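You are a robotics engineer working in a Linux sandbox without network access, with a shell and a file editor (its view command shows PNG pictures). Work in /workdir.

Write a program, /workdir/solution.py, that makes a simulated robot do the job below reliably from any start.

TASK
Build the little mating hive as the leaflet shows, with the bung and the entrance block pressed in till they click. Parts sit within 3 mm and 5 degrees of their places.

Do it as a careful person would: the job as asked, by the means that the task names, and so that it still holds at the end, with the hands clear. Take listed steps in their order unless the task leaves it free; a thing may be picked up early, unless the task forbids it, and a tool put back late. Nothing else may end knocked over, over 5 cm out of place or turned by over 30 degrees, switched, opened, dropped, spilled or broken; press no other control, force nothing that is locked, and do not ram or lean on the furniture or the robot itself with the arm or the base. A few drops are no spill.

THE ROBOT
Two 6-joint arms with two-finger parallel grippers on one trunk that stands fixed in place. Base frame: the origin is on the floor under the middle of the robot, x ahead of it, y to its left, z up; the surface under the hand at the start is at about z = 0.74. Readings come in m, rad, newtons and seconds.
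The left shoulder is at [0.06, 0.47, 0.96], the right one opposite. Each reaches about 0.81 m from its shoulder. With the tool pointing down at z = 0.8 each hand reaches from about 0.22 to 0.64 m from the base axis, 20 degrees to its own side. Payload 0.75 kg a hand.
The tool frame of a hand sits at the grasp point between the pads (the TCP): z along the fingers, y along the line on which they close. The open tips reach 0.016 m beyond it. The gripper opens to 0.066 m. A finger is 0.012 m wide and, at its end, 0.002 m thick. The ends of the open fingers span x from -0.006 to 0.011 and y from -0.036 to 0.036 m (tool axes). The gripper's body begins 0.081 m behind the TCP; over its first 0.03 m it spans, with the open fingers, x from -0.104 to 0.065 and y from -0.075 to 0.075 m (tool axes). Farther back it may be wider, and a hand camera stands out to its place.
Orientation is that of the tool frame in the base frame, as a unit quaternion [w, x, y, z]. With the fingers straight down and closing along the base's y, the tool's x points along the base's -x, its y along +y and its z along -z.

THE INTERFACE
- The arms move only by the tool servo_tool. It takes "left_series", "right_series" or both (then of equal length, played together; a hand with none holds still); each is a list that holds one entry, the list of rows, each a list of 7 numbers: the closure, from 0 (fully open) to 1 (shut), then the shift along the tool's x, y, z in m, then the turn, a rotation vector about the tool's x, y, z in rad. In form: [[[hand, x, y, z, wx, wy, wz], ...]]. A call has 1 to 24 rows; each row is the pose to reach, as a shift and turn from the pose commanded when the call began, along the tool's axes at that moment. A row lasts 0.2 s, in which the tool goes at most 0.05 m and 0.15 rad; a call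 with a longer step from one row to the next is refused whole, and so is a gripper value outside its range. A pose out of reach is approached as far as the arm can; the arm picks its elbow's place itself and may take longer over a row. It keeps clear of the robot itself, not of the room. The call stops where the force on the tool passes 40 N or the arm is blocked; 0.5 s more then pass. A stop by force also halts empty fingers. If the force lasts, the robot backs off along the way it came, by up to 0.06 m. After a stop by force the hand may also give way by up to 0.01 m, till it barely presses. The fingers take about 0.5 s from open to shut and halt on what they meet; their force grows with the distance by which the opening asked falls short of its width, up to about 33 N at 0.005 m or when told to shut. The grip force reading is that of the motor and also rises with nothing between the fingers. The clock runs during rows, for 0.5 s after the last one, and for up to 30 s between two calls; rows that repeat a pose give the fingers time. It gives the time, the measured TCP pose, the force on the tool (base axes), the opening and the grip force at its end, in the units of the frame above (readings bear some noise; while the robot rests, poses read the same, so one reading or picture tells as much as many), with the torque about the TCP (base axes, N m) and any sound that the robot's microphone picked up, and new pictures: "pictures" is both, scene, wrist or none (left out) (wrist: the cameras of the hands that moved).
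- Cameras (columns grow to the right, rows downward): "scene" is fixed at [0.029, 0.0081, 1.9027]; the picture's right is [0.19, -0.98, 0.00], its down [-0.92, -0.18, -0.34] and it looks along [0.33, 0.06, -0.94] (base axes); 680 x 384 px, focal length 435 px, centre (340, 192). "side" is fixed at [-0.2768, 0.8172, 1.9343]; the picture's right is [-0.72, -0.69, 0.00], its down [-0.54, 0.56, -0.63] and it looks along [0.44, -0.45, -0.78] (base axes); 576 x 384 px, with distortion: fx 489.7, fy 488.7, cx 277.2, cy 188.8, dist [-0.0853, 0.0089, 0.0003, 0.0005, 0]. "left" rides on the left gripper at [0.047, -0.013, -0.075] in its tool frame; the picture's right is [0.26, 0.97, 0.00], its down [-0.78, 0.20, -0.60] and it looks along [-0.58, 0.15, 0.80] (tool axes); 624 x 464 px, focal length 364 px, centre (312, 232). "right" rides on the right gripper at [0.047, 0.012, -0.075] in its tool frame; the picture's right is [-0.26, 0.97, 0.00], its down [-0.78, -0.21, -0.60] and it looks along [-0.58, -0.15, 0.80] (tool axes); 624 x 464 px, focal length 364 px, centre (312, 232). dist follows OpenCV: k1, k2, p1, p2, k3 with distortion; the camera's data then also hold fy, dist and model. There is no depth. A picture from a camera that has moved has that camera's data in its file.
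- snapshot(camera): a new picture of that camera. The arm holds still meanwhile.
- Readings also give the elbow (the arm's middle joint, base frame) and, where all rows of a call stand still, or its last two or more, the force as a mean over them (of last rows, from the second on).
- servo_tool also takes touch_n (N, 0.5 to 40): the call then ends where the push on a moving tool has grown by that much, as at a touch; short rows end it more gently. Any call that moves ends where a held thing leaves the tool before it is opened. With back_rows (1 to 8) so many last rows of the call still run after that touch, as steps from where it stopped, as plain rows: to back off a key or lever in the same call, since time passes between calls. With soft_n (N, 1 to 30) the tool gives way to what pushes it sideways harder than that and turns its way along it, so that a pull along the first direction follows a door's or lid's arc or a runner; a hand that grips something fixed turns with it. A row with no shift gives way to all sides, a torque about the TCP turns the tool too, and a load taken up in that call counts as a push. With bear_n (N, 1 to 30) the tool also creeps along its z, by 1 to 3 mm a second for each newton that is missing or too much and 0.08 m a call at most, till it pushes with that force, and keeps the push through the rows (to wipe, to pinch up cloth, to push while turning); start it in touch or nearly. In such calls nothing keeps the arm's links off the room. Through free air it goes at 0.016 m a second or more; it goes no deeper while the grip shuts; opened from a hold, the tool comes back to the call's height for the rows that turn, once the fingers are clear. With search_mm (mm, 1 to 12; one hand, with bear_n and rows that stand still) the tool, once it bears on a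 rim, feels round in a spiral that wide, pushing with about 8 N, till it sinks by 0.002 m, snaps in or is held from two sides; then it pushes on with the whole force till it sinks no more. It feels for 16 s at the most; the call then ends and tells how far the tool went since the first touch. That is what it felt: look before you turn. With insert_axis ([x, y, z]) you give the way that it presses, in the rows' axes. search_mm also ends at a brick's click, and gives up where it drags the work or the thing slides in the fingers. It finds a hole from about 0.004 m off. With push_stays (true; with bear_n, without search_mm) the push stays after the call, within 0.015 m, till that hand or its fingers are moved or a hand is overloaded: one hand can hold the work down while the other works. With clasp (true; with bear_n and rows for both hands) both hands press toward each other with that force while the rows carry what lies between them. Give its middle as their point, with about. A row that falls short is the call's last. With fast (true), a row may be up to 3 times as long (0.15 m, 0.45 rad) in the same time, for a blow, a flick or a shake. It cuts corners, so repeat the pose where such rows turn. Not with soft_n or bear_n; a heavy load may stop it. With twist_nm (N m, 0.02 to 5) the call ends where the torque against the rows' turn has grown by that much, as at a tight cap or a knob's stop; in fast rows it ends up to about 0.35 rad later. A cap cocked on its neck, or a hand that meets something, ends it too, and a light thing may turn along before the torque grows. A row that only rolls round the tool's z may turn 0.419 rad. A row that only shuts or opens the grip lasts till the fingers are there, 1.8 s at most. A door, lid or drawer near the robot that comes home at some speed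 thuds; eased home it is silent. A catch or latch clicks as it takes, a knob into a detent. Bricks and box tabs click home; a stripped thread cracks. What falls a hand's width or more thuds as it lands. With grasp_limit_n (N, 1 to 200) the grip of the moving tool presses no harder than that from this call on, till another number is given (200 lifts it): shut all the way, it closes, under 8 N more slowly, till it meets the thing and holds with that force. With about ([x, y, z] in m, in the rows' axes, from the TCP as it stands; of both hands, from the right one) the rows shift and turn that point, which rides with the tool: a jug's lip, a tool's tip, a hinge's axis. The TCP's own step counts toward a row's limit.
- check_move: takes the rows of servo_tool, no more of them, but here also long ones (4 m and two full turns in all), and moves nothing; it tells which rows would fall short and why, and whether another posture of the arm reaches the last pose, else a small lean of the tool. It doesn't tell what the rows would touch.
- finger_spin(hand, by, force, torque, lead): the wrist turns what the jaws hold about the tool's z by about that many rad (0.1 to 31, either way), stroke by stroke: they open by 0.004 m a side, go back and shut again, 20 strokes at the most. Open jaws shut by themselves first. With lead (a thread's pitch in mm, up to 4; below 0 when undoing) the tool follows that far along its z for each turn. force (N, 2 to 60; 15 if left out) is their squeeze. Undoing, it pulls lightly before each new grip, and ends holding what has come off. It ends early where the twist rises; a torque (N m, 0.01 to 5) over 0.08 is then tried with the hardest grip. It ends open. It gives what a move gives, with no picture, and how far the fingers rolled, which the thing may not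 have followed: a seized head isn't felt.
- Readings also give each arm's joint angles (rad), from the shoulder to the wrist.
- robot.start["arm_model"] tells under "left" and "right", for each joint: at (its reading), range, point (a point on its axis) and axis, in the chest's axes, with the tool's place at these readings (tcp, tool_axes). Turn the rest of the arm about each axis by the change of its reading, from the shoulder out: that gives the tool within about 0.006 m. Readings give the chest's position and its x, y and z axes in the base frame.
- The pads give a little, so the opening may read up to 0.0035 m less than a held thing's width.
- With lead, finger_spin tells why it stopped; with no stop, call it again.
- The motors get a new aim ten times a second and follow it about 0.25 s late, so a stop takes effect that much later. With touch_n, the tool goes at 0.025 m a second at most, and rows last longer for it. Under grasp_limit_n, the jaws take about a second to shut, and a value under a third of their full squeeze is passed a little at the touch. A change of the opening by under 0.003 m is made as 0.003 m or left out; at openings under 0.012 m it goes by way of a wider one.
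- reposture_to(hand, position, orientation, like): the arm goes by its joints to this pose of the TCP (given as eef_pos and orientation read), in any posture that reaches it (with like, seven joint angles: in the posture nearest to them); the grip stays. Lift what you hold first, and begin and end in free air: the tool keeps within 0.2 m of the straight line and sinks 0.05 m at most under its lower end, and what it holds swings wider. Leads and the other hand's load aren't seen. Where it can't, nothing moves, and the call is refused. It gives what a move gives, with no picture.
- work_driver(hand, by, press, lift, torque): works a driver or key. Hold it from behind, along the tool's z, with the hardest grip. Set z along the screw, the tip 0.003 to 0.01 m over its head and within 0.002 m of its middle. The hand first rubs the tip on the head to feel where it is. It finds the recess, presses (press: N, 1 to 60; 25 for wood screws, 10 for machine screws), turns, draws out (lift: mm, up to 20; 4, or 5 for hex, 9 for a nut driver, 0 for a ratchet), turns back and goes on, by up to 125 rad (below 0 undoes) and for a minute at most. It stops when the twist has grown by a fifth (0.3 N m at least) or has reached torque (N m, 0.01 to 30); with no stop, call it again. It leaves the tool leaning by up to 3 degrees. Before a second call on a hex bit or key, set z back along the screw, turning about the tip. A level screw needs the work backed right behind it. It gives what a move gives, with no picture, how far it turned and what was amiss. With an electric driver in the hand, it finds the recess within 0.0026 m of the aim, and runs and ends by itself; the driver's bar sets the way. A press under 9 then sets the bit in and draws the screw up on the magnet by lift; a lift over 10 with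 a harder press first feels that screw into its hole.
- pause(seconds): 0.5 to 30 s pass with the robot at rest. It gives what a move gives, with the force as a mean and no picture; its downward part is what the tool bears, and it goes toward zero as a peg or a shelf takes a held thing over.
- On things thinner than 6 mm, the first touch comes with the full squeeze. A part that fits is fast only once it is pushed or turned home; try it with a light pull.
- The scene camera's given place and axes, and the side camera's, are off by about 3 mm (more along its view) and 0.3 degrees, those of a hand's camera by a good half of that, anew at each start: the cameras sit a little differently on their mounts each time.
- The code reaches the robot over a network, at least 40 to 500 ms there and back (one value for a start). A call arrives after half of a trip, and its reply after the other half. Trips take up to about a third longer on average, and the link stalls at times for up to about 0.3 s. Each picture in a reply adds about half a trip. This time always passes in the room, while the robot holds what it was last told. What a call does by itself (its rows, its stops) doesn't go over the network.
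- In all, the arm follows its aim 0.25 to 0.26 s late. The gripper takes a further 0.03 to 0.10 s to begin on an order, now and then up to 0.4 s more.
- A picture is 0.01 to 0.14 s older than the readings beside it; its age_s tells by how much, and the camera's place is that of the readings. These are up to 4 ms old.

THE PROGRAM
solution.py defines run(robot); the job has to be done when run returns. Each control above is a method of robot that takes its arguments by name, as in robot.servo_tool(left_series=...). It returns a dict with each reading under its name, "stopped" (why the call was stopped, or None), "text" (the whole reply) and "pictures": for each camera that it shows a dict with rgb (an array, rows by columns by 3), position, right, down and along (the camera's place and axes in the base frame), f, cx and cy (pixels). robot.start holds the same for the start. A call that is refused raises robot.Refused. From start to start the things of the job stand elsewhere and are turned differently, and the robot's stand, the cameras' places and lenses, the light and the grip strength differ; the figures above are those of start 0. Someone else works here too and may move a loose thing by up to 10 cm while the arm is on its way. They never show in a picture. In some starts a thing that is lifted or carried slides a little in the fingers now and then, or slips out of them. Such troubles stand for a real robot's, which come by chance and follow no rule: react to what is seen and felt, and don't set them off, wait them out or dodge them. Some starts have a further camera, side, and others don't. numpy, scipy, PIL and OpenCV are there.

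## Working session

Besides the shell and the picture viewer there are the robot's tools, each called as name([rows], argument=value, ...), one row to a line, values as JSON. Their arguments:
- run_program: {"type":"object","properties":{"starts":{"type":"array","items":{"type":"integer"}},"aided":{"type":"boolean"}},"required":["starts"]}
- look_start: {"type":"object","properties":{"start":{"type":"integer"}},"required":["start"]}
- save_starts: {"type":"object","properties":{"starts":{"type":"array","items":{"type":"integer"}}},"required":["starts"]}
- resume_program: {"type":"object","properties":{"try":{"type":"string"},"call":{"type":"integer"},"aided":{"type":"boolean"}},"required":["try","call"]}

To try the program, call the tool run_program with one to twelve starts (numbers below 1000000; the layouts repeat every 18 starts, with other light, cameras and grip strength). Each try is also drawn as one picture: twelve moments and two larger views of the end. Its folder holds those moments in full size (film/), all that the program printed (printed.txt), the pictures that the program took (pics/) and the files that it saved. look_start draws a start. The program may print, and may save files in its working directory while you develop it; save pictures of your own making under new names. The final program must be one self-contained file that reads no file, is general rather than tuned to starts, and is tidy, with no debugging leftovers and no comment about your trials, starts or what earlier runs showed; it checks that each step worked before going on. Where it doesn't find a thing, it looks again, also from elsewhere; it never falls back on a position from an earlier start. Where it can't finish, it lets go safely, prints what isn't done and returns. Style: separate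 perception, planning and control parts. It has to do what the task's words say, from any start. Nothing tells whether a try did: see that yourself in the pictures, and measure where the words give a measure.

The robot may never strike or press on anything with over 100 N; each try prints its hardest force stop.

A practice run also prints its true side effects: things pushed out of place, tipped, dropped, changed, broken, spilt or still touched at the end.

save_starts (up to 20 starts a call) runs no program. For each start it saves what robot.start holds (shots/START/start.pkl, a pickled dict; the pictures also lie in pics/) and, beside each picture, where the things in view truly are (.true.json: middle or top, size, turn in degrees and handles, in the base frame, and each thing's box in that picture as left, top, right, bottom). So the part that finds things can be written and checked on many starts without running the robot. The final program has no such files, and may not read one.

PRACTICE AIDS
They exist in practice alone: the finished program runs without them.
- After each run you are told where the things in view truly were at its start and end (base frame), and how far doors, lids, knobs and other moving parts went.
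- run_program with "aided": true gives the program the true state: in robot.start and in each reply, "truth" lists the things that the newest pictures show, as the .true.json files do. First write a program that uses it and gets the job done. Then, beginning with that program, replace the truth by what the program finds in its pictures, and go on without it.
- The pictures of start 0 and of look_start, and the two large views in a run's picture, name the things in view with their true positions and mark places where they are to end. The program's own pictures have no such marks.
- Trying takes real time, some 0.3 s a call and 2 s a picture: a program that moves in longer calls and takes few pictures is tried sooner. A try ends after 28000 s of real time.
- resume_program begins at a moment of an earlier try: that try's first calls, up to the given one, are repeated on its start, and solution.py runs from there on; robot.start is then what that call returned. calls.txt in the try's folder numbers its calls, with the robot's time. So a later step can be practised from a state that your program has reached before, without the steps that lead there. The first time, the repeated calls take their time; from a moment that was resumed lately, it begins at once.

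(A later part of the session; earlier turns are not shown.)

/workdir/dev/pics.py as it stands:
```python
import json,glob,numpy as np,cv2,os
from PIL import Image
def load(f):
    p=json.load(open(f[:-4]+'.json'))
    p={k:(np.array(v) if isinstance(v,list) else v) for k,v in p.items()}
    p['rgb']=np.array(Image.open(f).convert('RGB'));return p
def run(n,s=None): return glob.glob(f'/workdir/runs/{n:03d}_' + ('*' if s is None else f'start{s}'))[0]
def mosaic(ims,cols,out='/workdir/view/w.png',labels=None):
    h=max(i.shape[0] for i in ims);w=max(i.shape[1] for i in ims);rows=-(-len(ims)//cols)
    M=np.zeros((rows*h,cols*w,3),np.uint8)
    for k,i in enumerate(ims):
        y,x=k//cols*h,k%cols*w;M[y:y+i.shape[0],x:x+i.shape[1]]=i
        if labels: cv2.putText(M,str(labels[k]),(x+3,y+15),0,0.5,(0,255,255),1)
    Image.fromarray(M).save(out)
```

```bash
cd /workdir; cat dev/src/62_handling.py dev/src/64_fitting.py
```

```text
class Handling:
    """Takes parts up, passes them on and sets them down."""

    def __init__(self, rig, lookout):
        self.rig, self.world, self.lookout = rig, rig.world, lookout

    def reach(self, arm, thing, tool, opening, look):
        """Brings the open fingers round a thing, checking on it from just above."""
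        back = shift(z=-0.045)
        arm.prepare(opening)
        arm.travel(arm.solve(self.world.pose(thing) @ tool @ back))
        for _ in range(3):
            look()
            off = np.linalg.norm(arm.error(self.world.pose(thing) @ tool @ back)[:3])
            if off > 0.03:
                raise Trouble(f'the {thing.name} has moved')
            if off < 0.005:
                break
            arm.straight(self.world.pose(thing) @ tool @ back)
        goal = self.world.pose(thing) @ tool
        arm.straight(goal @ shift(z=-0.03), 0.01)
        arm.settle(goal @ shift(z=-0.03), 0.0015, tries=2)
        arm.straight(goal, 0.01)
        arm.settle(goal, 0.0015, tries=2)

    def reach_down(self, arm, thing, tool):
        """Reaches for a thing that stands on the table or on another."""
        def look():
            if not self.lookout.confirm(thing, [self.rig.picture(arm.hand.name)]):
                raise Trouble(f'the {thing.name} is not under the hand')

        self.reach(arm, thing, tool, GRIPS[thing.kind].opening, look)

    @staticmethod
    def shut_on(arm, thing, limit=200):
        width = GRIPS[thing.kind].width
        arm.grip(0, grasp_limit_n=limit)
        if not width - 0.0045 < arm.hand.opening < width + (0.003 if limit == 200 else 0.012):
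            raise Trouble(f'the fingers have missed the {thing.name}')

    def take_hold(self, arm, thing, grip, limit=200):
        """Shuts the fingers and takes the thing to be held in the given grip."""
        self.shut_on(arm, thing, limit)
        off = to_vector(inverse(grip @ PAD) @ self.world.relative(arm.hand, thing) @ PAD) * [1, 0, 1, 0, 1, 0]
        pad = grip @ PAD @ from_vector(off)
        self.world.put(thing, arm.hand, PAD @ inverse(pad), GRIPPED * (1 if limit == 200 else 2), pad)

    def loosen(self, thing, share):
        """Allows for a held part having moved in the fingers."""
        self.world.doubt(thing, GRIPPED * share, self.world.relative(thing.parent, thing) @ PAD)

    @staticmethod
    def has_slipped(thing):
        return thing.parent.opening < GRIPS[thing.kind].width - 0.0045

    def check_held(self, thing, pictures):
        """Finds how a part sits in the fingers now."""
        world, hand = self.world, thing.parent
        if self.has_slipped(thing):
            raise Trouble(f'the {thing.name} has slipped from the fingers')
        if world.fit([thing], pictures):
            return
        held = world.relative(thing, hand)
        guesses = [PAD @ turn(1, swing) @ inverse(PAD) @ held for swing in (0, -0.15, 0.15, -0.35, 0.35)]
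        if not world.search([thing], pictures, hand, guesses, GRIPPED * [3, 1, 3, 1.5, 3, 1.5], inverse(held) @ PAD):
            raise Trouble(f'the {thing.name} is not seen in the fingers')

    def pick(self, arm, thing, number, tool):
        """Lifts a part clear of its support, in the grip of this number."""
        world, grip = self.world, GRIPS[thing.kind].tools[number]
        self.reach_down(arm, thing, tool)
        rise = 0.03 if thing.parent is None else 0.14 if thing.parent.kind == 'floor' else 0.11
        tipped = not np.allclose(tool, grip)
        self.take_hold(arm, thing, grip, 10 if tipped else 200)
        arm.lift([0, 0, 0.024], 0.015, 0.008)
        if tipped:
            arm.grip(0, grasp_limit_n=200)
        arm.lift(world.pose(thing)[:3, 2] * (rise - 0.024))
        self.check_held(thing, [self.rig.picture(arm.hand.name)])

    def let_go(self, arm, thing, support, at, spread, gap=0.012):
        """Opens the fingers, leaves the thing on its support, and draws back."""
        self.rig.relax([arm])
        arm.grip(GRIPS[thing.kind].width + gap)
        self.world.put(thing, support, at, spread)
        arm.lift(-0.05 * arm.pose[:3, 2], 0.03)

    def set_down(self, arm, thing, at):
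        def tool(rise):
            return shift(z=rise) @ at @ self.world.relative(arm.hand, thing)

        arm.travel(arm.solve(tool(0.035)))
        self.check_held(thing, [self.rig.picture(arm.hand.name)])
        arm.straight(tool(0.008), 0.01)
        arm.straight(tool(-0.003), 0.005, free=False)
        now = self.world.pose(thing)
        self.let_go(arm, thing, None, shift(*now[:2, 3], at[2, 3]) @ turn(2, yaw_of(now)), 0.5 * LYING)

    def pass_on(self, thing):
        """The right hand gives the part that it holds to the left."""
        world, grips = self.world, GRIPS[thing.kind]
        left, right = self.rig.arms.values()
        held = world.relative(right.hand, thing)
        costs, poses = meeting_costs(world, thing, [grips.nearest(held)])
        room = Room(world, right.hand, other_arm=False)
        for _, k, i in cheapest(costs):
            if room.tool_clearance(poses[i] @ held) > 0.025:
                break
        else:
            raise Trouble(f'no place to pass the {thing.name} on')
        self.make_way(left, right, right.solve(poses[i] @ held))
        right.travel(right.solve(poses[i] @ held))
        self.loosen(thing, 0.5)
        self.reach(left, thing, grips.tools[k], grips.opening,
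                   lambda: self.check_held(thing, [self.rig.picture(name) for name in HANDS]))
        self.take_hold(left, thing, grips.tools[k])
        self.loosen(thing, 1)
        right.grip(grips.opening + 0.01)
        right.lift(-0.06 * right.pose[:3, 2], 0.03)

    def make_way(self, arm, mover, posture):
        """Draws an arm back if the other one needs its place."""
        room = Room(self.world, arm.hand)
        room.add_arm(mover.hand, posture, mover.hand.opening)
        for thing in self.world.riders(mover.hand):
            room.add(thing, mover.kin.forward(posture) @ self.world.relative(thing, mover.hand))
        if room.clearance(arm.q)[0] < 0.04:
            arm.travel(READY)

    def get_clear(self, arm):
        """Takes a hand away from whatever it was at, and notes if it has lost its part."""
        world = self.world
        for thing in world.riders(arm.hand):
            arm.grip(0, grasp_limit_n=200)
            if self.has_slipped(thing):
                world.forget(thing)
            else:
                self.loosen(thing, 1)
                foot = apply(world.pose(thing), thing.shape.skin)[:, 2].min()
                return arm.lift([0, 0, max(TABLE + 0.155 - foot, 0.01)], step=0.01)
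        arm.grip(arm.hand.opening + 0.01)
        if Room(world, arm.hand).clearance(arm.q)[0] < 0.02:
            arm.lift(-0.05 * arm.pose[:3, 2])


class Fitting:
    """Lowers the part that the left hand holds into its place, while the right hand's camera watches."""

    def __init__(self, job, thing):
        self.world, self.rig, self.lookout, self.handling = job.world, job.rig, job.lookout, job.handling
        self.arm, self.helper, self.floor = job.left, job.right, job.floor
        self.thing, self.gates = thing, GATES[thing.kind]
        places = places_of(thing)
        tools = self.world.pose(self.floor) @ places @ self.world.relative(self.arm.hand, thing)
        self.place = places[effort(self.arm.kin, tools, self.gates[0] + 0.02).argmin()]
        self.foot = shift(z=thing.shape.bounds[2, 0])

    def tool(self, rise=0.0, out=0.0):
        """The tool's pose that has the part this far above its place, and in front of it."""
        return (self.world.pose(self.floor) @ shift(0, -out, rise) @ self.place
                @ self.world.relative(self.arm.hand, self.thing))

    def offset(self):
        """The part's foot against its place: shifts and turns in the part's axes."""
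        return to_vector(inverse(self.place @ self.foot) @ self.world.relative(self.thing, self.floor) @ self.foot)

    def height(self):
        """How far the highest corner of the part's foot is above its place."""
        off = self.offset()
        return off[2] + np.abs(off[4:2:-1]) @ self.thing.shape.bounds[:2, 1]

    def post_watch(self):
        floor, room = self.world.pose(self.floor), Room(self.world, self.helper.hand)
        for rise in (0, self.gates[0] + 0.03):
            room.add_arm(self.arm.hand, self.arm.solve(self.tool(rise)), FULL_OPENING)
            room.add(self.thing, floor @ shift(z=rise) @ self.place)
        target = floor @ shift(z=self.gates[0]) @ self.place @ self.foot
        self.lookout.view(self.helper, target[:3, 3], 0.24, 0.7, room, self.thing.watched_from)
        self.thing.watched_from.append(self.helper.q)

    def look(self, cameras=HANDS):
        pictures = [self.rig.picture(name) for name in cameras]
        before = self.world.pose(self.floor)
        if not self.lookout.confirm(self.floor, pictures):
            raise Trouble('the hive is not seen')
        if np.linalg.norm((self.world.pose(self.floor) - before)[:3, 3]) > 0.03:
            raise Trouble('the hive has moved')
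        self.handling.check_held(self.thing, pictures)

    def touched(self):
        """Allows for what a touch may have done to the part in the fingers and to the hive."""
        self.handling.loosen(self.thing, 0.7)
        self.world.doubt(self.floor, NUDGED)

    def bring_over(self):
        self.post_watch()
        self.arm.travel(self.arm.solve(self.tool(self.gates[0] + 0.03)))
        self.handling.loosen(self.thing, 0.5)
        self.look()

    def offer(self, gate, depth):
        """Lines the part up over a rim and lowers it gently."""
        arm = self.arm
        arm.straight(self.tool(gate + 0.008), 0.008)
        self.look()
        point = self.world.relative(self.thing, arm.hand) @ self.foot
        for rise in (0.006, 0.0045, 0.003):
            arm.settle(self.tool(gate + rise), 0.0004, point, 2)
        arm.straight(self.tool(gate - depth), 0.003, free=False)
        self.touched()
        self.look()

    def pass_gate(self, gate):
        """Offers the part to a rim till the cameras see that it is past, or home if the rim is a low one."""
        for _ in range(7):
            if gate > 0.03:
                self.offer(gate, 0.008)
                if self.height() < gate - 0.002:
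                    return
            else:
                self.offer(gate, gate + 0.003)
                if self.height() < 0.003 and misfit(self.thing, self.world.relative(self.thing, self.floor)) < 0.8:
                    return
        raise Trouble(f'the {self.thing.name} does not go in')

    def insert(self):
        for gate in self.gates:
            self.pass_gate(gate)
        if self.gates[-1] > 0.03:
            self.arm.straight(self.tool(-0.004), 0.008, free=False)
            if self.offset()[2] > 0.004:
                raise Trouble(f'the {self.thing.name} sticks on its way down')

    def release(self):
        """Lets go, and sees where the part and its loose neighbours have come to rest."""
        world, loose = self.world, self.world['feeder']
        self.handling.let_go(self.arm, self.thing, self.floor, self.place, SEATED, 0.007)
        world.doubt(self.floor, 3 * NUDGED)
        if loose.parent is self.floor and self.thing.kind in ('feeder', 'excluder'):
            world.doubt(loose, 3 * NUDGED)
        if not self.lookout.confirm(self.thing, [self.rig.picture(name) for name in HANDS]):
            self.lookout.locate(self.thing, self.arm)

    def fit(self):
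        self.bring_over()
        self.insert()
        self.release()


class PressFitting(Fitting):
    """A push fit: the part is started in its hole and then pressed till it clicks."""

    WAY = None

    def clicked(self):
        return 'snap' in self.rig.heard or 'click' in self.rig.heard

    def backing(self, force):
        """The aims of the arms that take up the push."""
        return {}

    def press(self):
        """Pushes the part ever harder, keeping it straight."""
        arm = self.arm
        point = self.world.relative(self.thing, arm.hand) @ shift(*self.thing.shape.bounds.mean(1))
        axes, goal, trim = self.world.pose(self.floor)[:3, :3], self.tool(), np.zeros(6)
        with contextlib.suppress(Stopped):
            for force in range(3, 34, 3):
                if self.clicked():
                    break
                trimmed = goal @ point @ from_vector(trim) @ inverse(point)
                push = axes @ (force * np.array(self.WAY) - [0, 0, 3])
                self.rig.play({arm: [arm.pushing(trimmed, push, point)] * 3, **self.backing(force)})
                trim[3:] += 0.8 * arm.error(goal)[3:] @ (goal @ point)[:3, :3]
        self.rig.relax([arm, *self.backing(0)])
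        self.touched()

    def insert(self):
        self.rig.heard = ''
        for count in range(5):
            if count == 3 or not self.has_entered():
                self.start_in()
            self.press()
            if self.clicked():
                self.thing.clicked = True
                return
            self.look()
        raise Trouble(f'the {self.thing.name} does not click')

    def release(self):
        self.handling.let_go(self.arm, self.thing, self.floor, self.place, SEATED, 0.007)
        self.world.doubt(self.floor, 4 * NUDGED)
        if not self.lookout.confirm(self.floor, [self.rig.picture(name) for name in HANDS]):
            self.lookout.locate(self.floor, self.arm)


class BungFitting(PressFitting):
    WAY = (0, 0, -1)

    def __init__(self, job, thing):
        super().__init__(job, thing)
        self.in_crown = inverse(PLACES['crown']) @ self.place

    def look(self, cameras=HANDS):
        self.world.doubt(self.world['crown'], 0.5 * NUDGED)
        super().look(cameras)
        self.place = self.world.relative(self.world['crown'], self.floor) @ self.in_crown

    def has_entered(self):
        return self.offset()[2] < self.gates[0] - 0.0005

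    def start_in(self):
        if not self.has_entered():
            self.offer(self.gates[0], self.gates[0] + 0.003)


class BlockFitting(PressFitting):
    """Slides the block into the entrance, while the right hand's fingertips back the hive."""

    WAY = (0, 1, -0.1)
    brace = None

    def set_brace(self):
        world, arm = self.world, self.helper
        tools = world.pose(self.floor) @ mm(y=15) @ BRACES
        gaps = Room(world, arm.hand, opening=0, other_arm=False).tool_clearance(tools)
        costs = effort(arm.kin, world.pose(self.floor) @ BRACES) + BRACE_COSTS + tightness(gaps, 0.004, 0.012)
        if not np.isfinite(costs.min()):
            raise Trouble('the right hand cannot back the hive')

        def brace(out):
            return world.pose(self.floor) @ mm(y=out) @ BRACES[costs.argmin()]

        arm.prepare(0)
        arm.travel(arm.solve(brace(35)))
        if not self.lookout.confirm(self.floor, [self.rig.picture('right')]):
            raise Trouble('the hive is not seen')
        arm.straight(brace(10), 0.01)
        arm.settle(brace(6), 0.001, TIP, 2)
        arm.straight(brace(0), 0.004, free=False)
        self.brace = BRACES[costs.argmin()]

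    def backing(self, force):
        floor = self.world.pose(self.floor)
        return {self.helper: [self.helper.pushing(floor @ self.brace, -0.8 * force * floor[:3, 1], TIP)] * 3}

    def look(self, cameras=('left',)):
        super().look(cameras)
        wall = self.world.relative(self.world['front wall'], self.floor)
        self.place = shift(x=wall[0, 3]) @ PLACES['block']

    def bring_over(self):
        self.arm.travel(self.arm.solve(self.tool(0.025, 0.035)))
        self.set_brace()
        self.handling.loosen(self.thing, 0.5)
        self.look()

    def has_entered(self):
        return self.offset()[1] > -0.0055

    def start_in(self):
        arm = self.arm
        for _ in range(6):
            if self.has_entered():
                arm.straight(self.tool(0, 0.012), 0.004, free=False)
            arm.straight(self.tool(0.005, 0.015), 0.008)
            self.look()
            for rise, out in ((0.003, 0.013), (0.001, 0.012)):
                arm.settle(self.tool(rise, out), 0.0004, self.world.relative(self.thing, arm.hand), 2)
            arm.straight(self.tool(0, 0.001), 0.003, free=False)
            if self.has_entered():
                return
            self.touched()
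        raise Trouble('the block does not go in')

    def insert(self):
        try:
            super().insert()
        except Trouble:
            self.arm.straight(self.tool(0.002, 0.025), 0.005, free=False)
            raise
        finally:
            self.helper.lift(self.world.pose(self.floor)[:3, 1] * 0.04, 0.01)
```

```bash
cd /workdir; cat dev/src/66_job.py dev/hooks.py dev/mk.sh dev/build.sh dev/sm.sh
```

```text
class Job:
    """Goes through the leaflet. Each step starts from what is known, so it can be taken up again."""

    PASSED_ON = ('excluder', 'frame', 'roof')
    TRIES = 6

    def __init__(self, robot):
        self.world = World()
        self.rig = Rig(robot, self.world)
        self.left, self.right = self.rig.arms.values()
        self.lookout = Lookout(self.rig)
        self.handling = Handling(self.rig, self.lookout)
        self.floor = self.world['floor']
        self.plan, self.station_cost = Floorplan(self.world), 0.0

    def is_done(self, thing):
        if thing.kind in ('block', 'bung'):
            return thing.clicked and thing.parent is self.floor
        return thing.parent is self.floor and misfit(thing, self.world.relative(thing, self.floor)) < 1

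    def to_do(self):
        return [self.world[name] for name in PLACES if not self.is_done(self.world[name])]

    def park_part(self, thing, way):
        """Sets a part down out of the floor's way, where the left hand can take it as it needs to."""
        arm = self.rig.arms[plan_parking(self.world, thing, way)[0].name]
        self.lookout.clear_for(arm)
        self.lookout.locate(thing, arm)
        hand, number, tool, at = plan_parking(self.world, thing, way)
        if hand is arm.hand:
            self.handling.pick(arm, thing, number, tool)
            self.handling.set_down(arm, thing, at)

    def put_back(self):
        """Sets down whatever the hands hold."""
        for arm in self.rig.arms.values():
            for thing in self.world.riders(arm.hand):
                self.handling.set_down(arm, thing, plan_setting_down(self.world, thing))

    def drag(self, way):
        """Draws the floor some way over the table, by one of its posts."""
        world, arm, floor = self.world, self.left, self.floor
        self.lookout.clear_for(arm)
        tool, poses = plan_stroke(world, way)
        self.handling.reach_down(arm, floor, tool)
        self.handling.shut_on(arm, floor)
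        start, held = world.pose(floor), world.relative(floor, arm.hand)
        corners = np.r_[start[None], poses] @ inverse(held)
        with contextlib.suppress(Stopped):
            arm.follow(arm.solve(np.concatenate([line(a, b) for a, b in zip(corners, corners[1:])])), 0.008, False, 3)
        at = arm.pose @ held
        at = on_table(*at[:2, 3], yaw_of(at))
        self.handling.let_go(arm, floor, None, at, LYING, FULL_OPENING)
        self.lookout.view(arm, at[:3, 3] + [0, 0, 0.06], 0.28)
        post = shift(*(tool @ PAD)[:2, 3])
        lag = np.sign(wrap(yaw_of(start) - yaw_of(at))) * np.radians([4, 12, -4, 20, 28, -12])
        guesses = at @ post @ turn(2, lag) @ inverse(post)
        if not world.search(self.lookout.group(floor), [self.rig.picture('left')], None, guesses, LYING, post):
            self.lookout.locate(floor, arm)

    def bring_floor(self):
        """Clears the way and draws the floor to its station."""
        world = self.world
        self.put_back()
        for name in self.plan.MOVABLE:
            if world[name].local is None:
                self.lookout.find_fallen(world[name])
        self.lookout.clear_for(self.left)
        self.lookout.locate(self.floor, self.left)
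        for _ in range(16):
            self.lookout.glance()
            way, gain = self.plan.plan()
            arrived = gain < 0.45
            if arrived:
                way = world.pose(self.floor)[None]
            in_way = [thing for thing in self.plan.movable() if is_in_way(world, thing, way, 0 if arrived else 0.014)
                      or not arrived and is_awkward(world, thing, way[-1])]
            if in_way:
                self.park_part(in_way[0], way)
            elif arrived:
                break
            else:
                self.drag(way)
        self.station_cost = self.plan.work_cost(world.pose(self.floor))

    def take(self, thing):
        """Picks a part up: with the left hand if it can take it as its place asks, or else with the right."""
        world, station = self.world, self.world.pose(self.floor)
        for _ in range(3):
            if thing.parent is None and thing.kind not in self.PASSED_ON and is_awkward(world, thing, station):
                self.park_part(thing, station[None])
        onward = {self.left: fitting_costs(self.left.kin, thing, station)}
        if thing.kind in self.PASSED_ON:
            onward[self.right] = meeting_costs(world, thing, slice(None))[0].min((1, 2)) + 0.3 * GRIPS[thing.kind].costs
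        arm = min(onward, key=lambda arm: (picking_costs(world, arm.hand, thing)[0] + onward[arm]).min())
        self.lookout.locate(thing, arm)
        costs, tools = picking_costs(world, arm.hand, thing)
        for number, in cheapest(costs + onward[arm], 1):
            return self.handling.pick(arm, thing, number, tools[number])
        raise Trouble(f'the {thing.name} cannot be reached')

    def build(self, thing):
        """Gets a part from wherever it is into its place."""
        world = self.world
        if thing.local is None:
            self.lookout.find_fallen(thing)
        if self.is_done(thing):
            return
        if not isinstance(thing.parent, Hand):
            self.lookout.glance()
            is_open = world['crown'].parent is not self.floor
            if is_open and self.plan.work_cost(world.pose(self.floor)) > self.station_cost + 2:
                self.bring_floor()
            self.take(thing)
        if thing.parent is self.right.hand:
            self.handling.pass_on(thing)
        fitting = {'block': BlockFitting, 'bung': BungFitting}.get(thing.kind, Fitting)(self, thing)
        if thing.clicked:
            fitting.release()
        else:
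            fitting.fit()
        if not self.is_done(thing):
            raise Trouble(f'the {thing.name} is not in its place')

    def recover(self, thoroughly):
        """Gets the hands clear after trouble and, if asked, looks over the whole table again."""
        for arm in sorted(self.rig.arms.values(), key=lambda arm: len(self.world.riders(arm.hand))):
            if not any(thing.clicked for thing in self.world.riders(arm.hand)):
                with contextlib.suppress(Trouble):
                    self.handling.get_clear(arm)
        if thoroughly and self.floor.local is not None:
            with contextlib.suppress(Trouble):
                self.lookout.park()
                self.lookout.glance()
                self.lookout.locate(self.floor)

    def attempt(self, step, *arguments):
        for count in range(self.TRIES):
            try:
                return step(*arguments)
            except Trouble as trouble:
                print(f'{trouble}.')
                self.recover(thoroughly=count % 2 == 1)
        raise Trouble('it has been tried often enough')

    def work(self):
        self.attempt(self.lookout.first_survey)
        self.attempt(self.bring_floor)
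        for _ in range(len(LEAFLET) + 3):
            if self.to_do():
                self.attempt(self.build, self.to_do()[0])

    def finish(self):
        """Leaves the hands empty and clear, and tells how the job stands."""
        for step in (self.put_back, self.lookout.park):
            with contextlib.suppress(Trouble):
                step()
        left_over = ', '.join(thing.name for thing in self.to_do())
        print(f'Not done: {left_over}.' if left_over else 'The hive is built.')


def run(robot):
    job = Job(robot)
    try:
        job.work()
    except Trouble as trouble:
        print(f'Stopping: {trouble}.')
    job.finish()
# ---------------------------------------------------------------- dev hooks
import sys, types, pickle, io, base64, traceback, time, zlib
np.set_printoptions(suppress=True, linewidth=200, precision=1)
_m = types.ModuleType('sol'); sys.modules['sol'] = _m
for _k, _v in list(globals().items()):
    if isinstance(_v, type) and _v.__module__ == World.__module__ and _k != 'World': _v.__module__ = 'sol'; setattr(_m, _k, _v)
World.__module__ = 'sol'; _m.World = World
D = types.SimpleNamespace(n=0, t=0, log=open('log.txt', 'w'), rec=[], job=None, depth=0, report='', quiet=False)
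def log(*a): print('%d %.0fs' % (D.n, D.t), ' ' * D.depth, *a, file=D.log, flush=True)
class Spy:
    def __init__(s, robot): s.r = robot; s.start = robot.start; s.Refused = robot.Refused
    def __getattr__(s, name):
        def call(**k):
            D.n += 1
            r = getattr(s.r, name)(**k); D.t = r.get('time', D.t)
            if name != 'snapshot':
                rec = {a: b for a, b in r.items() if a not in ('pictures', 'truth', 'text')}; rec['n'] = D.n; rec['opts'] = {a: b for a, b in k.items() if 'series' not in a}
                rec['moved'] = [h for h in HANDS if h + '_series' in k]; D.rec.append(rec)
                extra = [l for l in r['text'].split('\n') if not l.startswith(('time', 'left_', 'right_', 'chest', 'truth'))]
                extra = [l for l in extra if l.strip() and 'joints allow' not in l]
                if r['stopped'] or extra: log('!!', extra, *[(h, r[h + '_eef_pos'], r[h + '_ft_force'], r[h + '_width']) for h in rec['moved'] if r['stopped']])
            return r
        return call
_play = Rig.play
def play(s, aims, **o):
    try: _play(s, aims, **o)
    finally:
        for h, a in s.arms.items(): D.rec[-1][h + '_aim'] = a.aim.copy(); D.rec[-1][h + '_q'] = a.hand.q.copy(); D.rec[-1][h + '_side'] = a.side.copy(); D.rec[-1][h + '_lag'] = a.lag.copy()
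Rig.play = play
def overlay(w, pic, things):
    im = np.clip(pic.rgb * 1.2, 0, 255).astype('u1'); C = w.camera(pic)
    for t in things:
        m, h, o = w.outline(t, pic, w.x)
        for a, b in zip(pic.project(C, m - h * .6)[0], pic.project(C, m + h * .6)[0]): cv2.line(im, tuple((a * 16).astype(int)), tuple((b * 16).astype(int)), (0, 255, 255), 1, cv2.LINE_AA, 4)
    return im[..., ::-1]
_picture = Rig.picture
def picture(s, camera, data=None):
    p = _picture(s, camera, data); p.n = D.n; return p
Rig.picture = picture
_conv = World._convinces
def conv(w, things, step, hits, weight, number):
    D.report = f'{hits @ weight / weight.sum():.2f} chi {step @ step:.0f}/{len(step)} ' + ' '.join(f'{things[k].name[:2]}{(hits * weight)[number == k].sum() / weight[number == k].sum():.2f}x{(number == k).sum()}' for k in np.unique(number) if (number == k).sum() > 15 or k == 0)
    return _conv(w, things, step, hits, weight, number)
World._convinces = conv
_fit = World.fit
def fit(w, things, pictures):
    D.report = 'unseen'; m = _fit(w, things, pictures)
    log(('s-' if D.quiet else '') + ('fit' if m else 'FAIL'), things[0].name, [p.n for p in pictures], D.report, '=%.0f' % m if D.quiet else '')
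    for p in pictures:
        if not D.quiet and (m or getattr(p, 'drawn', 0) == 0):
            p.drawn = 1; cv2.imwrite('o%04d.jpg' % p.n, overlay(w, p, w.known()), [1, 85])
            if not m and p is pictures[0]: open('w%04d.pkl' % p.n, 'wb').write(dumps(w))
    return m
World.fit = fit
_search = World.search
def search(w, things, pictures, *a, **k):
    D.quiet = True
    try: m = _search(w, things, pictures, *a, **k)
    finally: D.quiet = False
    for p in pictures:
        if m: cv2.imwrite('o%04d.jpg' % p.n, overlay(w, p, w.known()), [1, 85])
    return m
World.search = search
def where(T): return '%.0f %.0f %.0f' % (*T[:2, 3] * 1e3, np.degrees(yaw_of(T))) if T is not None else None
_detect = Lookout.detect
def detect(s, survey, thing, around=None):
    r = _detect(s, survey, thing, around); d = around is not None and r[1] is not None and np.linalg.norm((r[1] - around)[:2, 3]) * 1e3
    D.dets = getattr(D, 'dets', []) + ['%s %.2f %s' % (thing.name, r[0], '~%.0f/%.0f' % (d, np.degrees(wrap(yaw_of(r[1]) - yaw_of(around)))) if d and d < 15 else '@' + str(where(r[1])))]
    if not getattr(D, 'batch', 0): log('det', *D.dets); D.dets = []
    return r
Lookout.detect = detect
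_glance = Lookout.glance
def glance(s):
    D.batch = 1; old = {t: s.world.pose(t) for t in s.world.lying()}
    try: _glance(s)
    finally: D.batch = 0; log('glance', ', '.join(getattr(D, 'dets', []))); D.dets = []
    for t, T in old.items():
        if not np.allclose(T, s.world.pose(t)): log('!! MOVED', t.name, where(T), '->', where(s.world.pose(t)))
Lookout.glance = glance
def traced(cls, *names):
    for name in names:
        def wrap_(f, name=name):
            def g(s, *a, **k):
                log(name, *[getattr(x, 'name', None) or x.hand.name for x in a if isinstance(x, (Thing, Arm))], *[x for x in a if isinstance(x, (str, float))]); D.depth += 1
                try: return f(s, *a, **k)
                except Trouble as e:
                    if not getattr(e, 'told', 0): e.told = 1; log('TROUBLE in', name, e)
                    raise
                finally: D.depth -= 1
            return g
        setattr(cls, name, wrap_(getattr(cls, name)))
traced(Handling, 'pick', 'set_down', 'pass_on'); traced(Job, 'park_part', 'drag', 'build', 'recover', 'bring_floor'); traced(Lookout, 'sight', 'hunt', 'find_fallen')
_close = Handling.take_hold
def take_hold(s, arm, thing, grip, *a):
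    e = to_vector(inverse(grip @ PAD) @ s.world.relative(arm.hand, thing) @ PAD) * 1e3
    try: _close(s, arm, thing, grip, *a)
    finally: log('close err', e, 'lean %.0f' % np.degrees(np.arccos(-grip[2, 2])), 'pad', (grip @ PAD)[:3, 3] * 1e3, 'q', (arm.q * 100).round().astype(int), 'width %.1f' % (arm.hand.opening * 1e3))
Handling.take_hold = take_hold
_held = Handling.check_held
def check_held(s, thing, pictures):
    a = s.world.relative(thing, thing.parent); _held(s, thing, pictures); b = s.world.relative(thing, thing.parent)
    v = to_vector(inverse(PAD) @ b @ inverse(a) @ PAD) * 1e3
    if max(np.linalg.norm(v[:3]), np.linalg.norm(v[3:]) / 20) > 1: log('held moved', v, 'w %.1f' % (thing.parent.opening * 1e3))
Handling.check_held = check_held
_look = Fitting.look
def look(s, *a, **k):
    r = _look(s, *a, **k); log('offset', s.offset() * 1e3); return r
Fitting.look = look
class Pk(pickle.Pickler):
    def persistent_id(s, o):
        if isinstance(o, Spy): return 'robot'
        if isinstance(o, Floorplan): return 'plan'
        if isinstance(o, Shape): return next(k for k, v in SHAPES.items() if v is o)
def dumps(o): b = io.BytesIO(); Pk(b).dump(o); return zlib.compress(b.getvalue())
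def loads(b, robot=None):
    u = pickle.Unpickler(io.BytesIO(zlib.decompress(b))); u.persistent_load = lambda k: robot if k == 'robot' else None if k == 'plan' else SHAPES[k]; return u.load()
def checkpoint(tag):
    open('ck%04d.pkl' % D.n, 'wb').write(dumps((D.n, D.job, tag))); log('CHECKPOINT', tag)
    pickle.dump(D.rec, open('rec.pkl', 'wb'))
_build = Job.build
def build(s, thing):
    checkpoint(thing.name); _build(s, thing)
    w = s.world; log('DONE', thing.name, to_vector(inverse(PLACES[thing.name]) @ w.relative(thing, s.floor))[:3] * 1e3, 'misfit %.2f' % misfit(thing, w.relative(thing, s.floor)), 'hive', where(w.pose(s.floor)),
        *(['feeder', w.relative(w['feeder'], s.floor)[:3, 3] * 1e3] if thing.name in ('excluder', 'frame 4') else []))
Job.build = build
_bring = Job.bring_floor
def bring(s): checkpoint('floor'); _bring(s); log('STATION', where(s.world.pose(s.floor)), '%.1f' % s.station_cost)
Job.bring_floor = bring
_recover = Job.recover
def recover(s, thoroughly): checkpoint('recover'); _recover(s, thoroughly)
Job.recover = recover
_press = PressFitting.press
def press(s):
    n = len(D.rec); _press(s); R = s.world.pose(s.floor)[:3, :3]
    log('press', ' | '.join('%s %s%s' % ((np.array(c['left_eef_pos']) - D.rec[n - 1]['left_eef_pos']) @ R @ s.WAY * 1e3 // .1 / 10, np.round([c['left_ft_force'] @ R @ s.WAY, c['right_ft_force'] @ R @ s.WAY]).astype(int), c.get('heard') or '') for c in D.rec[n:]))
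PressFitting.press = press
traced(Fitting, 'offer', 'release'); traced(BlockFitting, 'set_brace', 'start_in')
RESUME = None
_run = run
def run(robot):
    spy = Spy(robot)
    try:
        if RESUME:
            D.n, job, tag = loads(base64.b64decode(RESUME), spy); D.job = job; job.rig.read(robot.start); job.plan = Floorplan(job.world)
            for t in job.world.things.values():
                for k, v in vars(Thing(t.name, t.kind, t.states)).items(): vars(t).setdefault(k, v)
            try:
                if tag == 'recover': job.recover(False)
                if not job.station_cost: job.attempt(job.bring_floor)
                for _ in range(17):
                    if job.to_do() and job.to_do()[0].name != STOP: job.attempt(job.build, job.to_do()[0])
            except Trouble as e: print('Stopping', e)
            job.finish()
        else:
            init = Job.__init__
            def grab(s, r): init(s, r); D.job = s
            Job.__init__ = grab; _run(spy)
    except Exception: log('CRASH', traceback.format_exc()); print(D.n, traceback.format_exc()[-400:])
    log('END cpu %.0f' % time.process_time(), [t.name for t in D.job.to_do()]); checkpoint('end')
STOP = None
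#!/bin/bash
# usage: dev/mk.sh [runs/X/ckNNNN.pkl [STOP name]]  -> solution.py with hooks
cd /workdir; dev/build.sh dev/hooks.py
if [ -n "$1" ]; then echo "RESUME = '$(base64 -w0 $1)'" >> solution.py; fi
if [ -n "$2" ]; then echo "STOP = '$2'" >> solution.py; fi
python -m py_compile solution.py
#!/bin/bash
# usage: dev/build.sh [extra dev files...]  -> solution.py ; dev/sol.py is always the bare program
cd /workdir; cat dev/src/*.py > dev/sol.py; cat dev/sol.py "$@" > solution.py
#!/bin/bash
# usage: sm.sh RUN [START] : short summary of logs
for d in /workdir/runs/$(printf %03d $1)_start${2:-*}; do echo "== $(basename $d) offers $(grep -c ' offer ' $d/log.txt) FAILs $(grep -c ' FAIL' $d/log.txt)"; grep -E "TROUBLE|!!|CRASH|END|STATION|Error" $d/log.txt | grep -v "\['heard: snap'\]" | cut -c1-${W:-190} | sed 's/  */ /g' | head -${N:-14}; done
```

```bash
cd /workdir; ls runs/023_start0 | grep -v -E '^(o|w|ck)[0-9]' ; ls runs/023_start0/film; grep -n -E "glance|MOVED" runs/023_start0/log.txt | cut -c1-220 | tail -12; grep -h -E " FAIL" runs/023_start*/log.txt | cut -c1-140
```

```text
calls.txt
film
film.png
log.txt
pics
printed.txt
rec.pkl
solution.py
00_0s.png
01_45s.png
02_89s.png
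03_134s.png
04_208s.png
05_300s.png
06_468s.png
07_556s.png
08_683s.png
09_815s.png
10_946s.png
11_1116s.png
126:169 270s   glance rack 0.52 ~5/1, roof 0.84 ~3/-0
165:229 332s   glance block 0.65 ~3/0, roof 0.81 ~3/-0
197:284 402s   glance floor 0.50 ~1/-1, feeder 0.68 ~0/0, roof 0.82 ~3/-0
228:334 467s   glance holder 0.57 ~0/0
263:396 555s   glance 
298:459 644s   glance 
335:522 731s   glance 
368:579 814s   glance 
403:637 890s   glance holder 0.48 @305 -82 -86
404:637 890s   !! MOVED holder 342 -176 -86 -> 305 -82 -86
428:674 945s   glance holder 0.45 @299 -19 -89
468:729 1020s   glance roof 0.83 ~3/-0
21 50s     FAIL block [21] 0.70 chi 2/6 bl0.70x44 
65 130s    FAIL back wall [65] 0.58 chi 14/22 ba0.50x137 ra0.80x61 le0.31x32 fr0.75x71 
256 374s    FAIL floor [256] 0.54 chi 3/4 fl0.33x11 fr0.61x27 
291 420s    FAIL feeder [291] 0.68 chi 3/6 fe0.68x78 
696 986s    FAIL bung [695, 696] 0.67 chi 0/6 bu0.67x42 
273 385s    FAIL floor [272, 273] 0.63 chi 50/15 fl0.51x186 ba0.90x62 ri0.53x18 
546 764s    FAIL frame 2 [545, 546] 0.67 chi 4/7 fr0.67x116 
578 802s    FAIL frame 3 [578] 0.73 chi 10/13 fr0.62x63 ho0.88x115 
783 1056s    FAIL roof [783] 0.64 chi 2/5 ro0.64x90 
```

```bash
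cd /workdir; grep -h -E " fit " runs/023_start*/log.txt | awk '{k=$4; if ($5 !~ /^\[/) k=k" "$5; for(i=5;i<=NF;i++) if ($i=="chi") {print k, $(i-1), $(i+1)}}' | awk '{n=NF; k=$1; if (n==4 && $1!="frame") k=$1" "$2; v=$(n-1); c[k]++; s[k]+=v; if (!(k in m) || v<m[k]) m[k]=v} END {for (k in c) printf "%s n=%d mean %.2f min %.2f\n", k, c[k], s[k]/c[k], m[k]}'; cat dev/ov.py dev/viz.py | head -60
```

```text
crown n=14 mean 0.79 min 0.74
back wall n=18 mean 0.91 min 0.87
bung n=23 mean 0.89 min 0.78
feeder n=24 mean 0.87 min 0.71
block n=19 mean 0.91 min 0.73
right wall n=15 mean 0.92 min 0.82
frame n=91 mean 0.87 min 0.72
holder n=1 mean 0.73 min 0.73
excluder n=23 mean 0.90 min 0.77
left wall n=16 mean 0.87 min 0.72
roof n=21 mean 0.80 min 0.73
rack n=1 mean 0.96 min 0.96
floor n=130 mean 0.89 min 0.75
front wall n=22 mean 0.91 min 0.70
from pics import *
import sys
# usage: ov.py RUN START cols n1 n2 ...   (overlays o*.jpg; prefix r for the raw picture)
r=run(int(sys.argv[1]),sys.argv[2]);ims=[];lab=[]
calls=[l.split() for l in open(r+'/calls.txt')]
def raw(n):
    snaps=[int(c[0]) for c in calls if 'snapshot' in c]
    fs=[f for f in sorted(glob.glob(r+'/pics/*.png'),key=lambda f:int(os.path.basename(f).split('_')[0])) if not os.path.basename(f).startswith('000')]
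    return fs[len(fs)-len(snaps)+snaps.index(n)] if len(fs)>=len(snaps) else fs[snaps.index(n)-len(snaps)]
if __name__=='__main__':
    for a in sys.argv[4:]:
        f=raw(int(a[1:])) if a[0]=='r' else r+'/o%04d.jpg'%int(a)
        if not os.path.exists(f): f=raw(int(a))
        ims.append(np.array(Image.open(f).convert('RGB')));lab.append(a)
    mosaic(ims,int(sys.argv[3]),labels=lab)
from sol import *
from pics import load,run as rundir,mosaic
import glob,pickle,os
np.set_printoptions(suppress=True,linewidth=200,precision=1)
def draw(w,pic,things=None,scale=1,gain=1.3):
    im=np.clip(cv2.resize(pic.rgb,None,fx=scale,fy=scale,interpolation=cv2.INTER_CUBIC)*gain,0,255).astype('u1');C=w.camera(pic)
    for t in things or w.known():
        m,h,o=w.outline(t,pic,w.x)
        for a,b in zip(pic.project(C,m-h*.7)[0],pic.project(C,m+h*.7)[0]): cv2.line(im,tuple((((a+.5)*scale-.5)*16).astype(int)),tuple((((b+.5)*scale-.5)*16).astype(int)),(0,255,255),1,cv2.LINE_AA,4)
    return im
def readq(kin,o,h):
    q=np.array(o[h+'_joint angles'])[[0,1,3,4,5,6]];T=pose(Rotation.from_quat(o[h+'_orientation'],scalar_first=True).as_matrix(),o[h+'_eef_pos'])
    W=np.repeat([1/.0001,1/.0006],3);A=np.vstack([kin.jacobian(q)*W[:,None],np.eye(6)/.0005])
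    return q+np.linalg.lstsq(A,np.r_[W*difference(T,kin.forward(q)),np.zeros(6)],rcond=None)[0]
```

```bash
cd /workdir/dev; python ov.py 23 0 2 r637 r674 696 21
```

```text
(no output)
```

View /workdir/view/w.png

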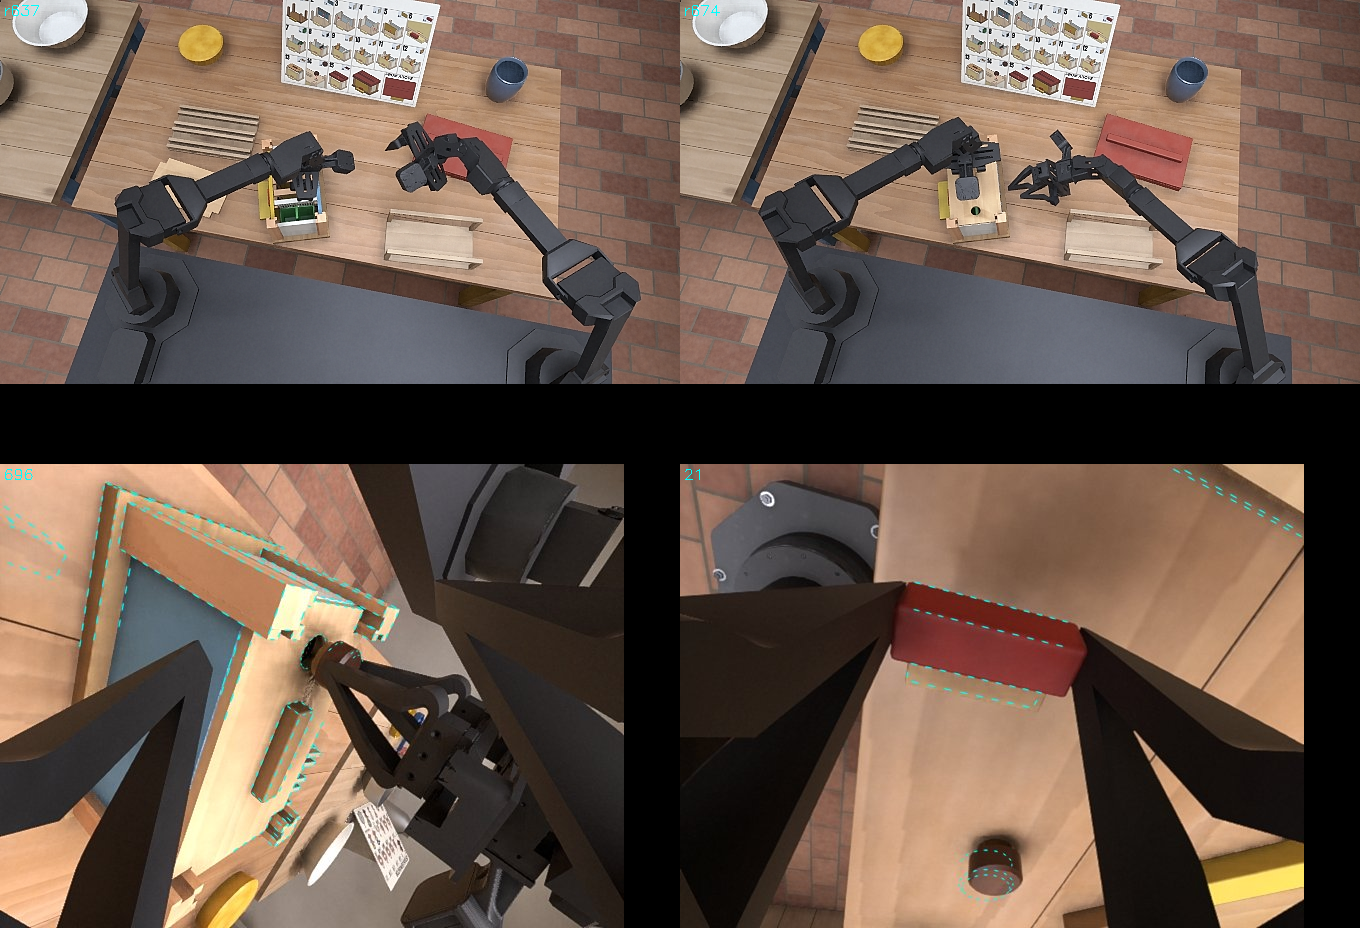

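```bash
cd /workdir/dev; cat an5.py | head -30; cat ed.py; cat pics.py | head -40; ls ../runs/023_start0/ck*
```

```text
from viz import *
import sys,zlib,io
def loads(f):
    import sol
    u = pickle.Unpickler(io.BytesIO(zlib.decompress(open(f,'rb').read()))); u.persistent_load = lambda k: None if k == 'robot' else SHAPES[k]; return u.load()
if __name__=='__main__':
    r=rundir(int(sys.argv[1]),sys.argv[2]); rec=pickle.load(open(r+'/rec.pkl','rb'))
    a,b=int(sys.argv[3]),int(sys.argv[4])
    for c in rec:
        if a<=c['n']<=b:
            for h in c['moved'] or ['left']:
                k=Kinematics(h)
                e=difference(k.forward(c[h+'_aim']),k.forward(c[h+'_q']))*1e3 if h+'_aim' in c else None
                print(c['n'],h[0],'%.1f'%c['time'],np.array(c[h+'_eef_pos'])*1e3,'F',np.array(c[h+'_ft_force']),'w %.1f %.0f'%(c[h+'_width']*1e3,c[h+'_finger_force']),'aim-q',None if e is None else ((c[h+'_aim']-c[h+'_q'])*1e3).round().astype(int),c.get(h+'_side',np.zeros(1)).astype(int),c['opts'] or '',c['stopped'] or '')
def sub(p,*pairs):
    p='/workdir/dev/'+(p if '/' in p or p=='hooks.py' else 'src/'+p); s=open(p).read()
    for a,b in zip(pairs[::2],pairs[1::2]):
        assert s.count(a)==1,(p,a,s.count(a)); s=s.replace(a,b)
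    open(p,'w').write(s)
import json,glob,numpy as np,cv2,os
from PIL import Image
def load(f):
    p=json.load(open(f[:-4]+'.json'))
    p={k:(np.array(v) if isinstance(v,list) else v) for k,v in p.items()}
    p['rgb']=np.array(Image.open(f).convert('RGB'));return p
def run(n,s=None): return glob.glob(f'/workdir/runs/{n:03d}_' + ('*' if s is None else f'start{s}'))[0]
def mosaic(ims,cols,out='/workdir/view/w.png',labels=None):
    h=max(i.shape[0] for i in ims);w=max(i.shape[1] for i in ims);rows=-(-len(ims)//cols)
    M=np.zeros((rows*h,cols*w,3),np.uint8)
    for k,i in enumerate(ims):
        y,x=k//cols*h,k%cols*w;M[y:y+i.shape[0],x:x+i.shape[1]]=i
        if labels: cv2.putText(M,str(labels[k]),(x+3,y+15),0,0.5,(0,255,255),1)
    Image.fromarray(M).save(out)
../runs/023_start0/ck0005.pkl
../runs/023_start0/ck0062.pkl
../runs/023_start0/ck0098.pkl
../runs/023_start0/ck0133.pkl
../runs/023_start0/ck0168.pkl
../runs/023_start0/ck0228.pkl
../runs/023_start0/ck0283.pkl
../runs/023_start0/ck0333.pkl
../runs/023_start0/ck0395.pkl
../runs/023_start0/ck0458.pkl
../runs/023_start0/ck0521.pkl
../runs/023_start0/ck0578.pkl
../runs/023_start0/ck0636.pkl
../runs/023_start0/ck0673.pkl
../runs/023_start0/ck0696.pkl
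../runs/023_start0/ck0699.pkl
../runs/023_start0/ck0728.pkl
../runs/023_start0/ck0785.pkl
```

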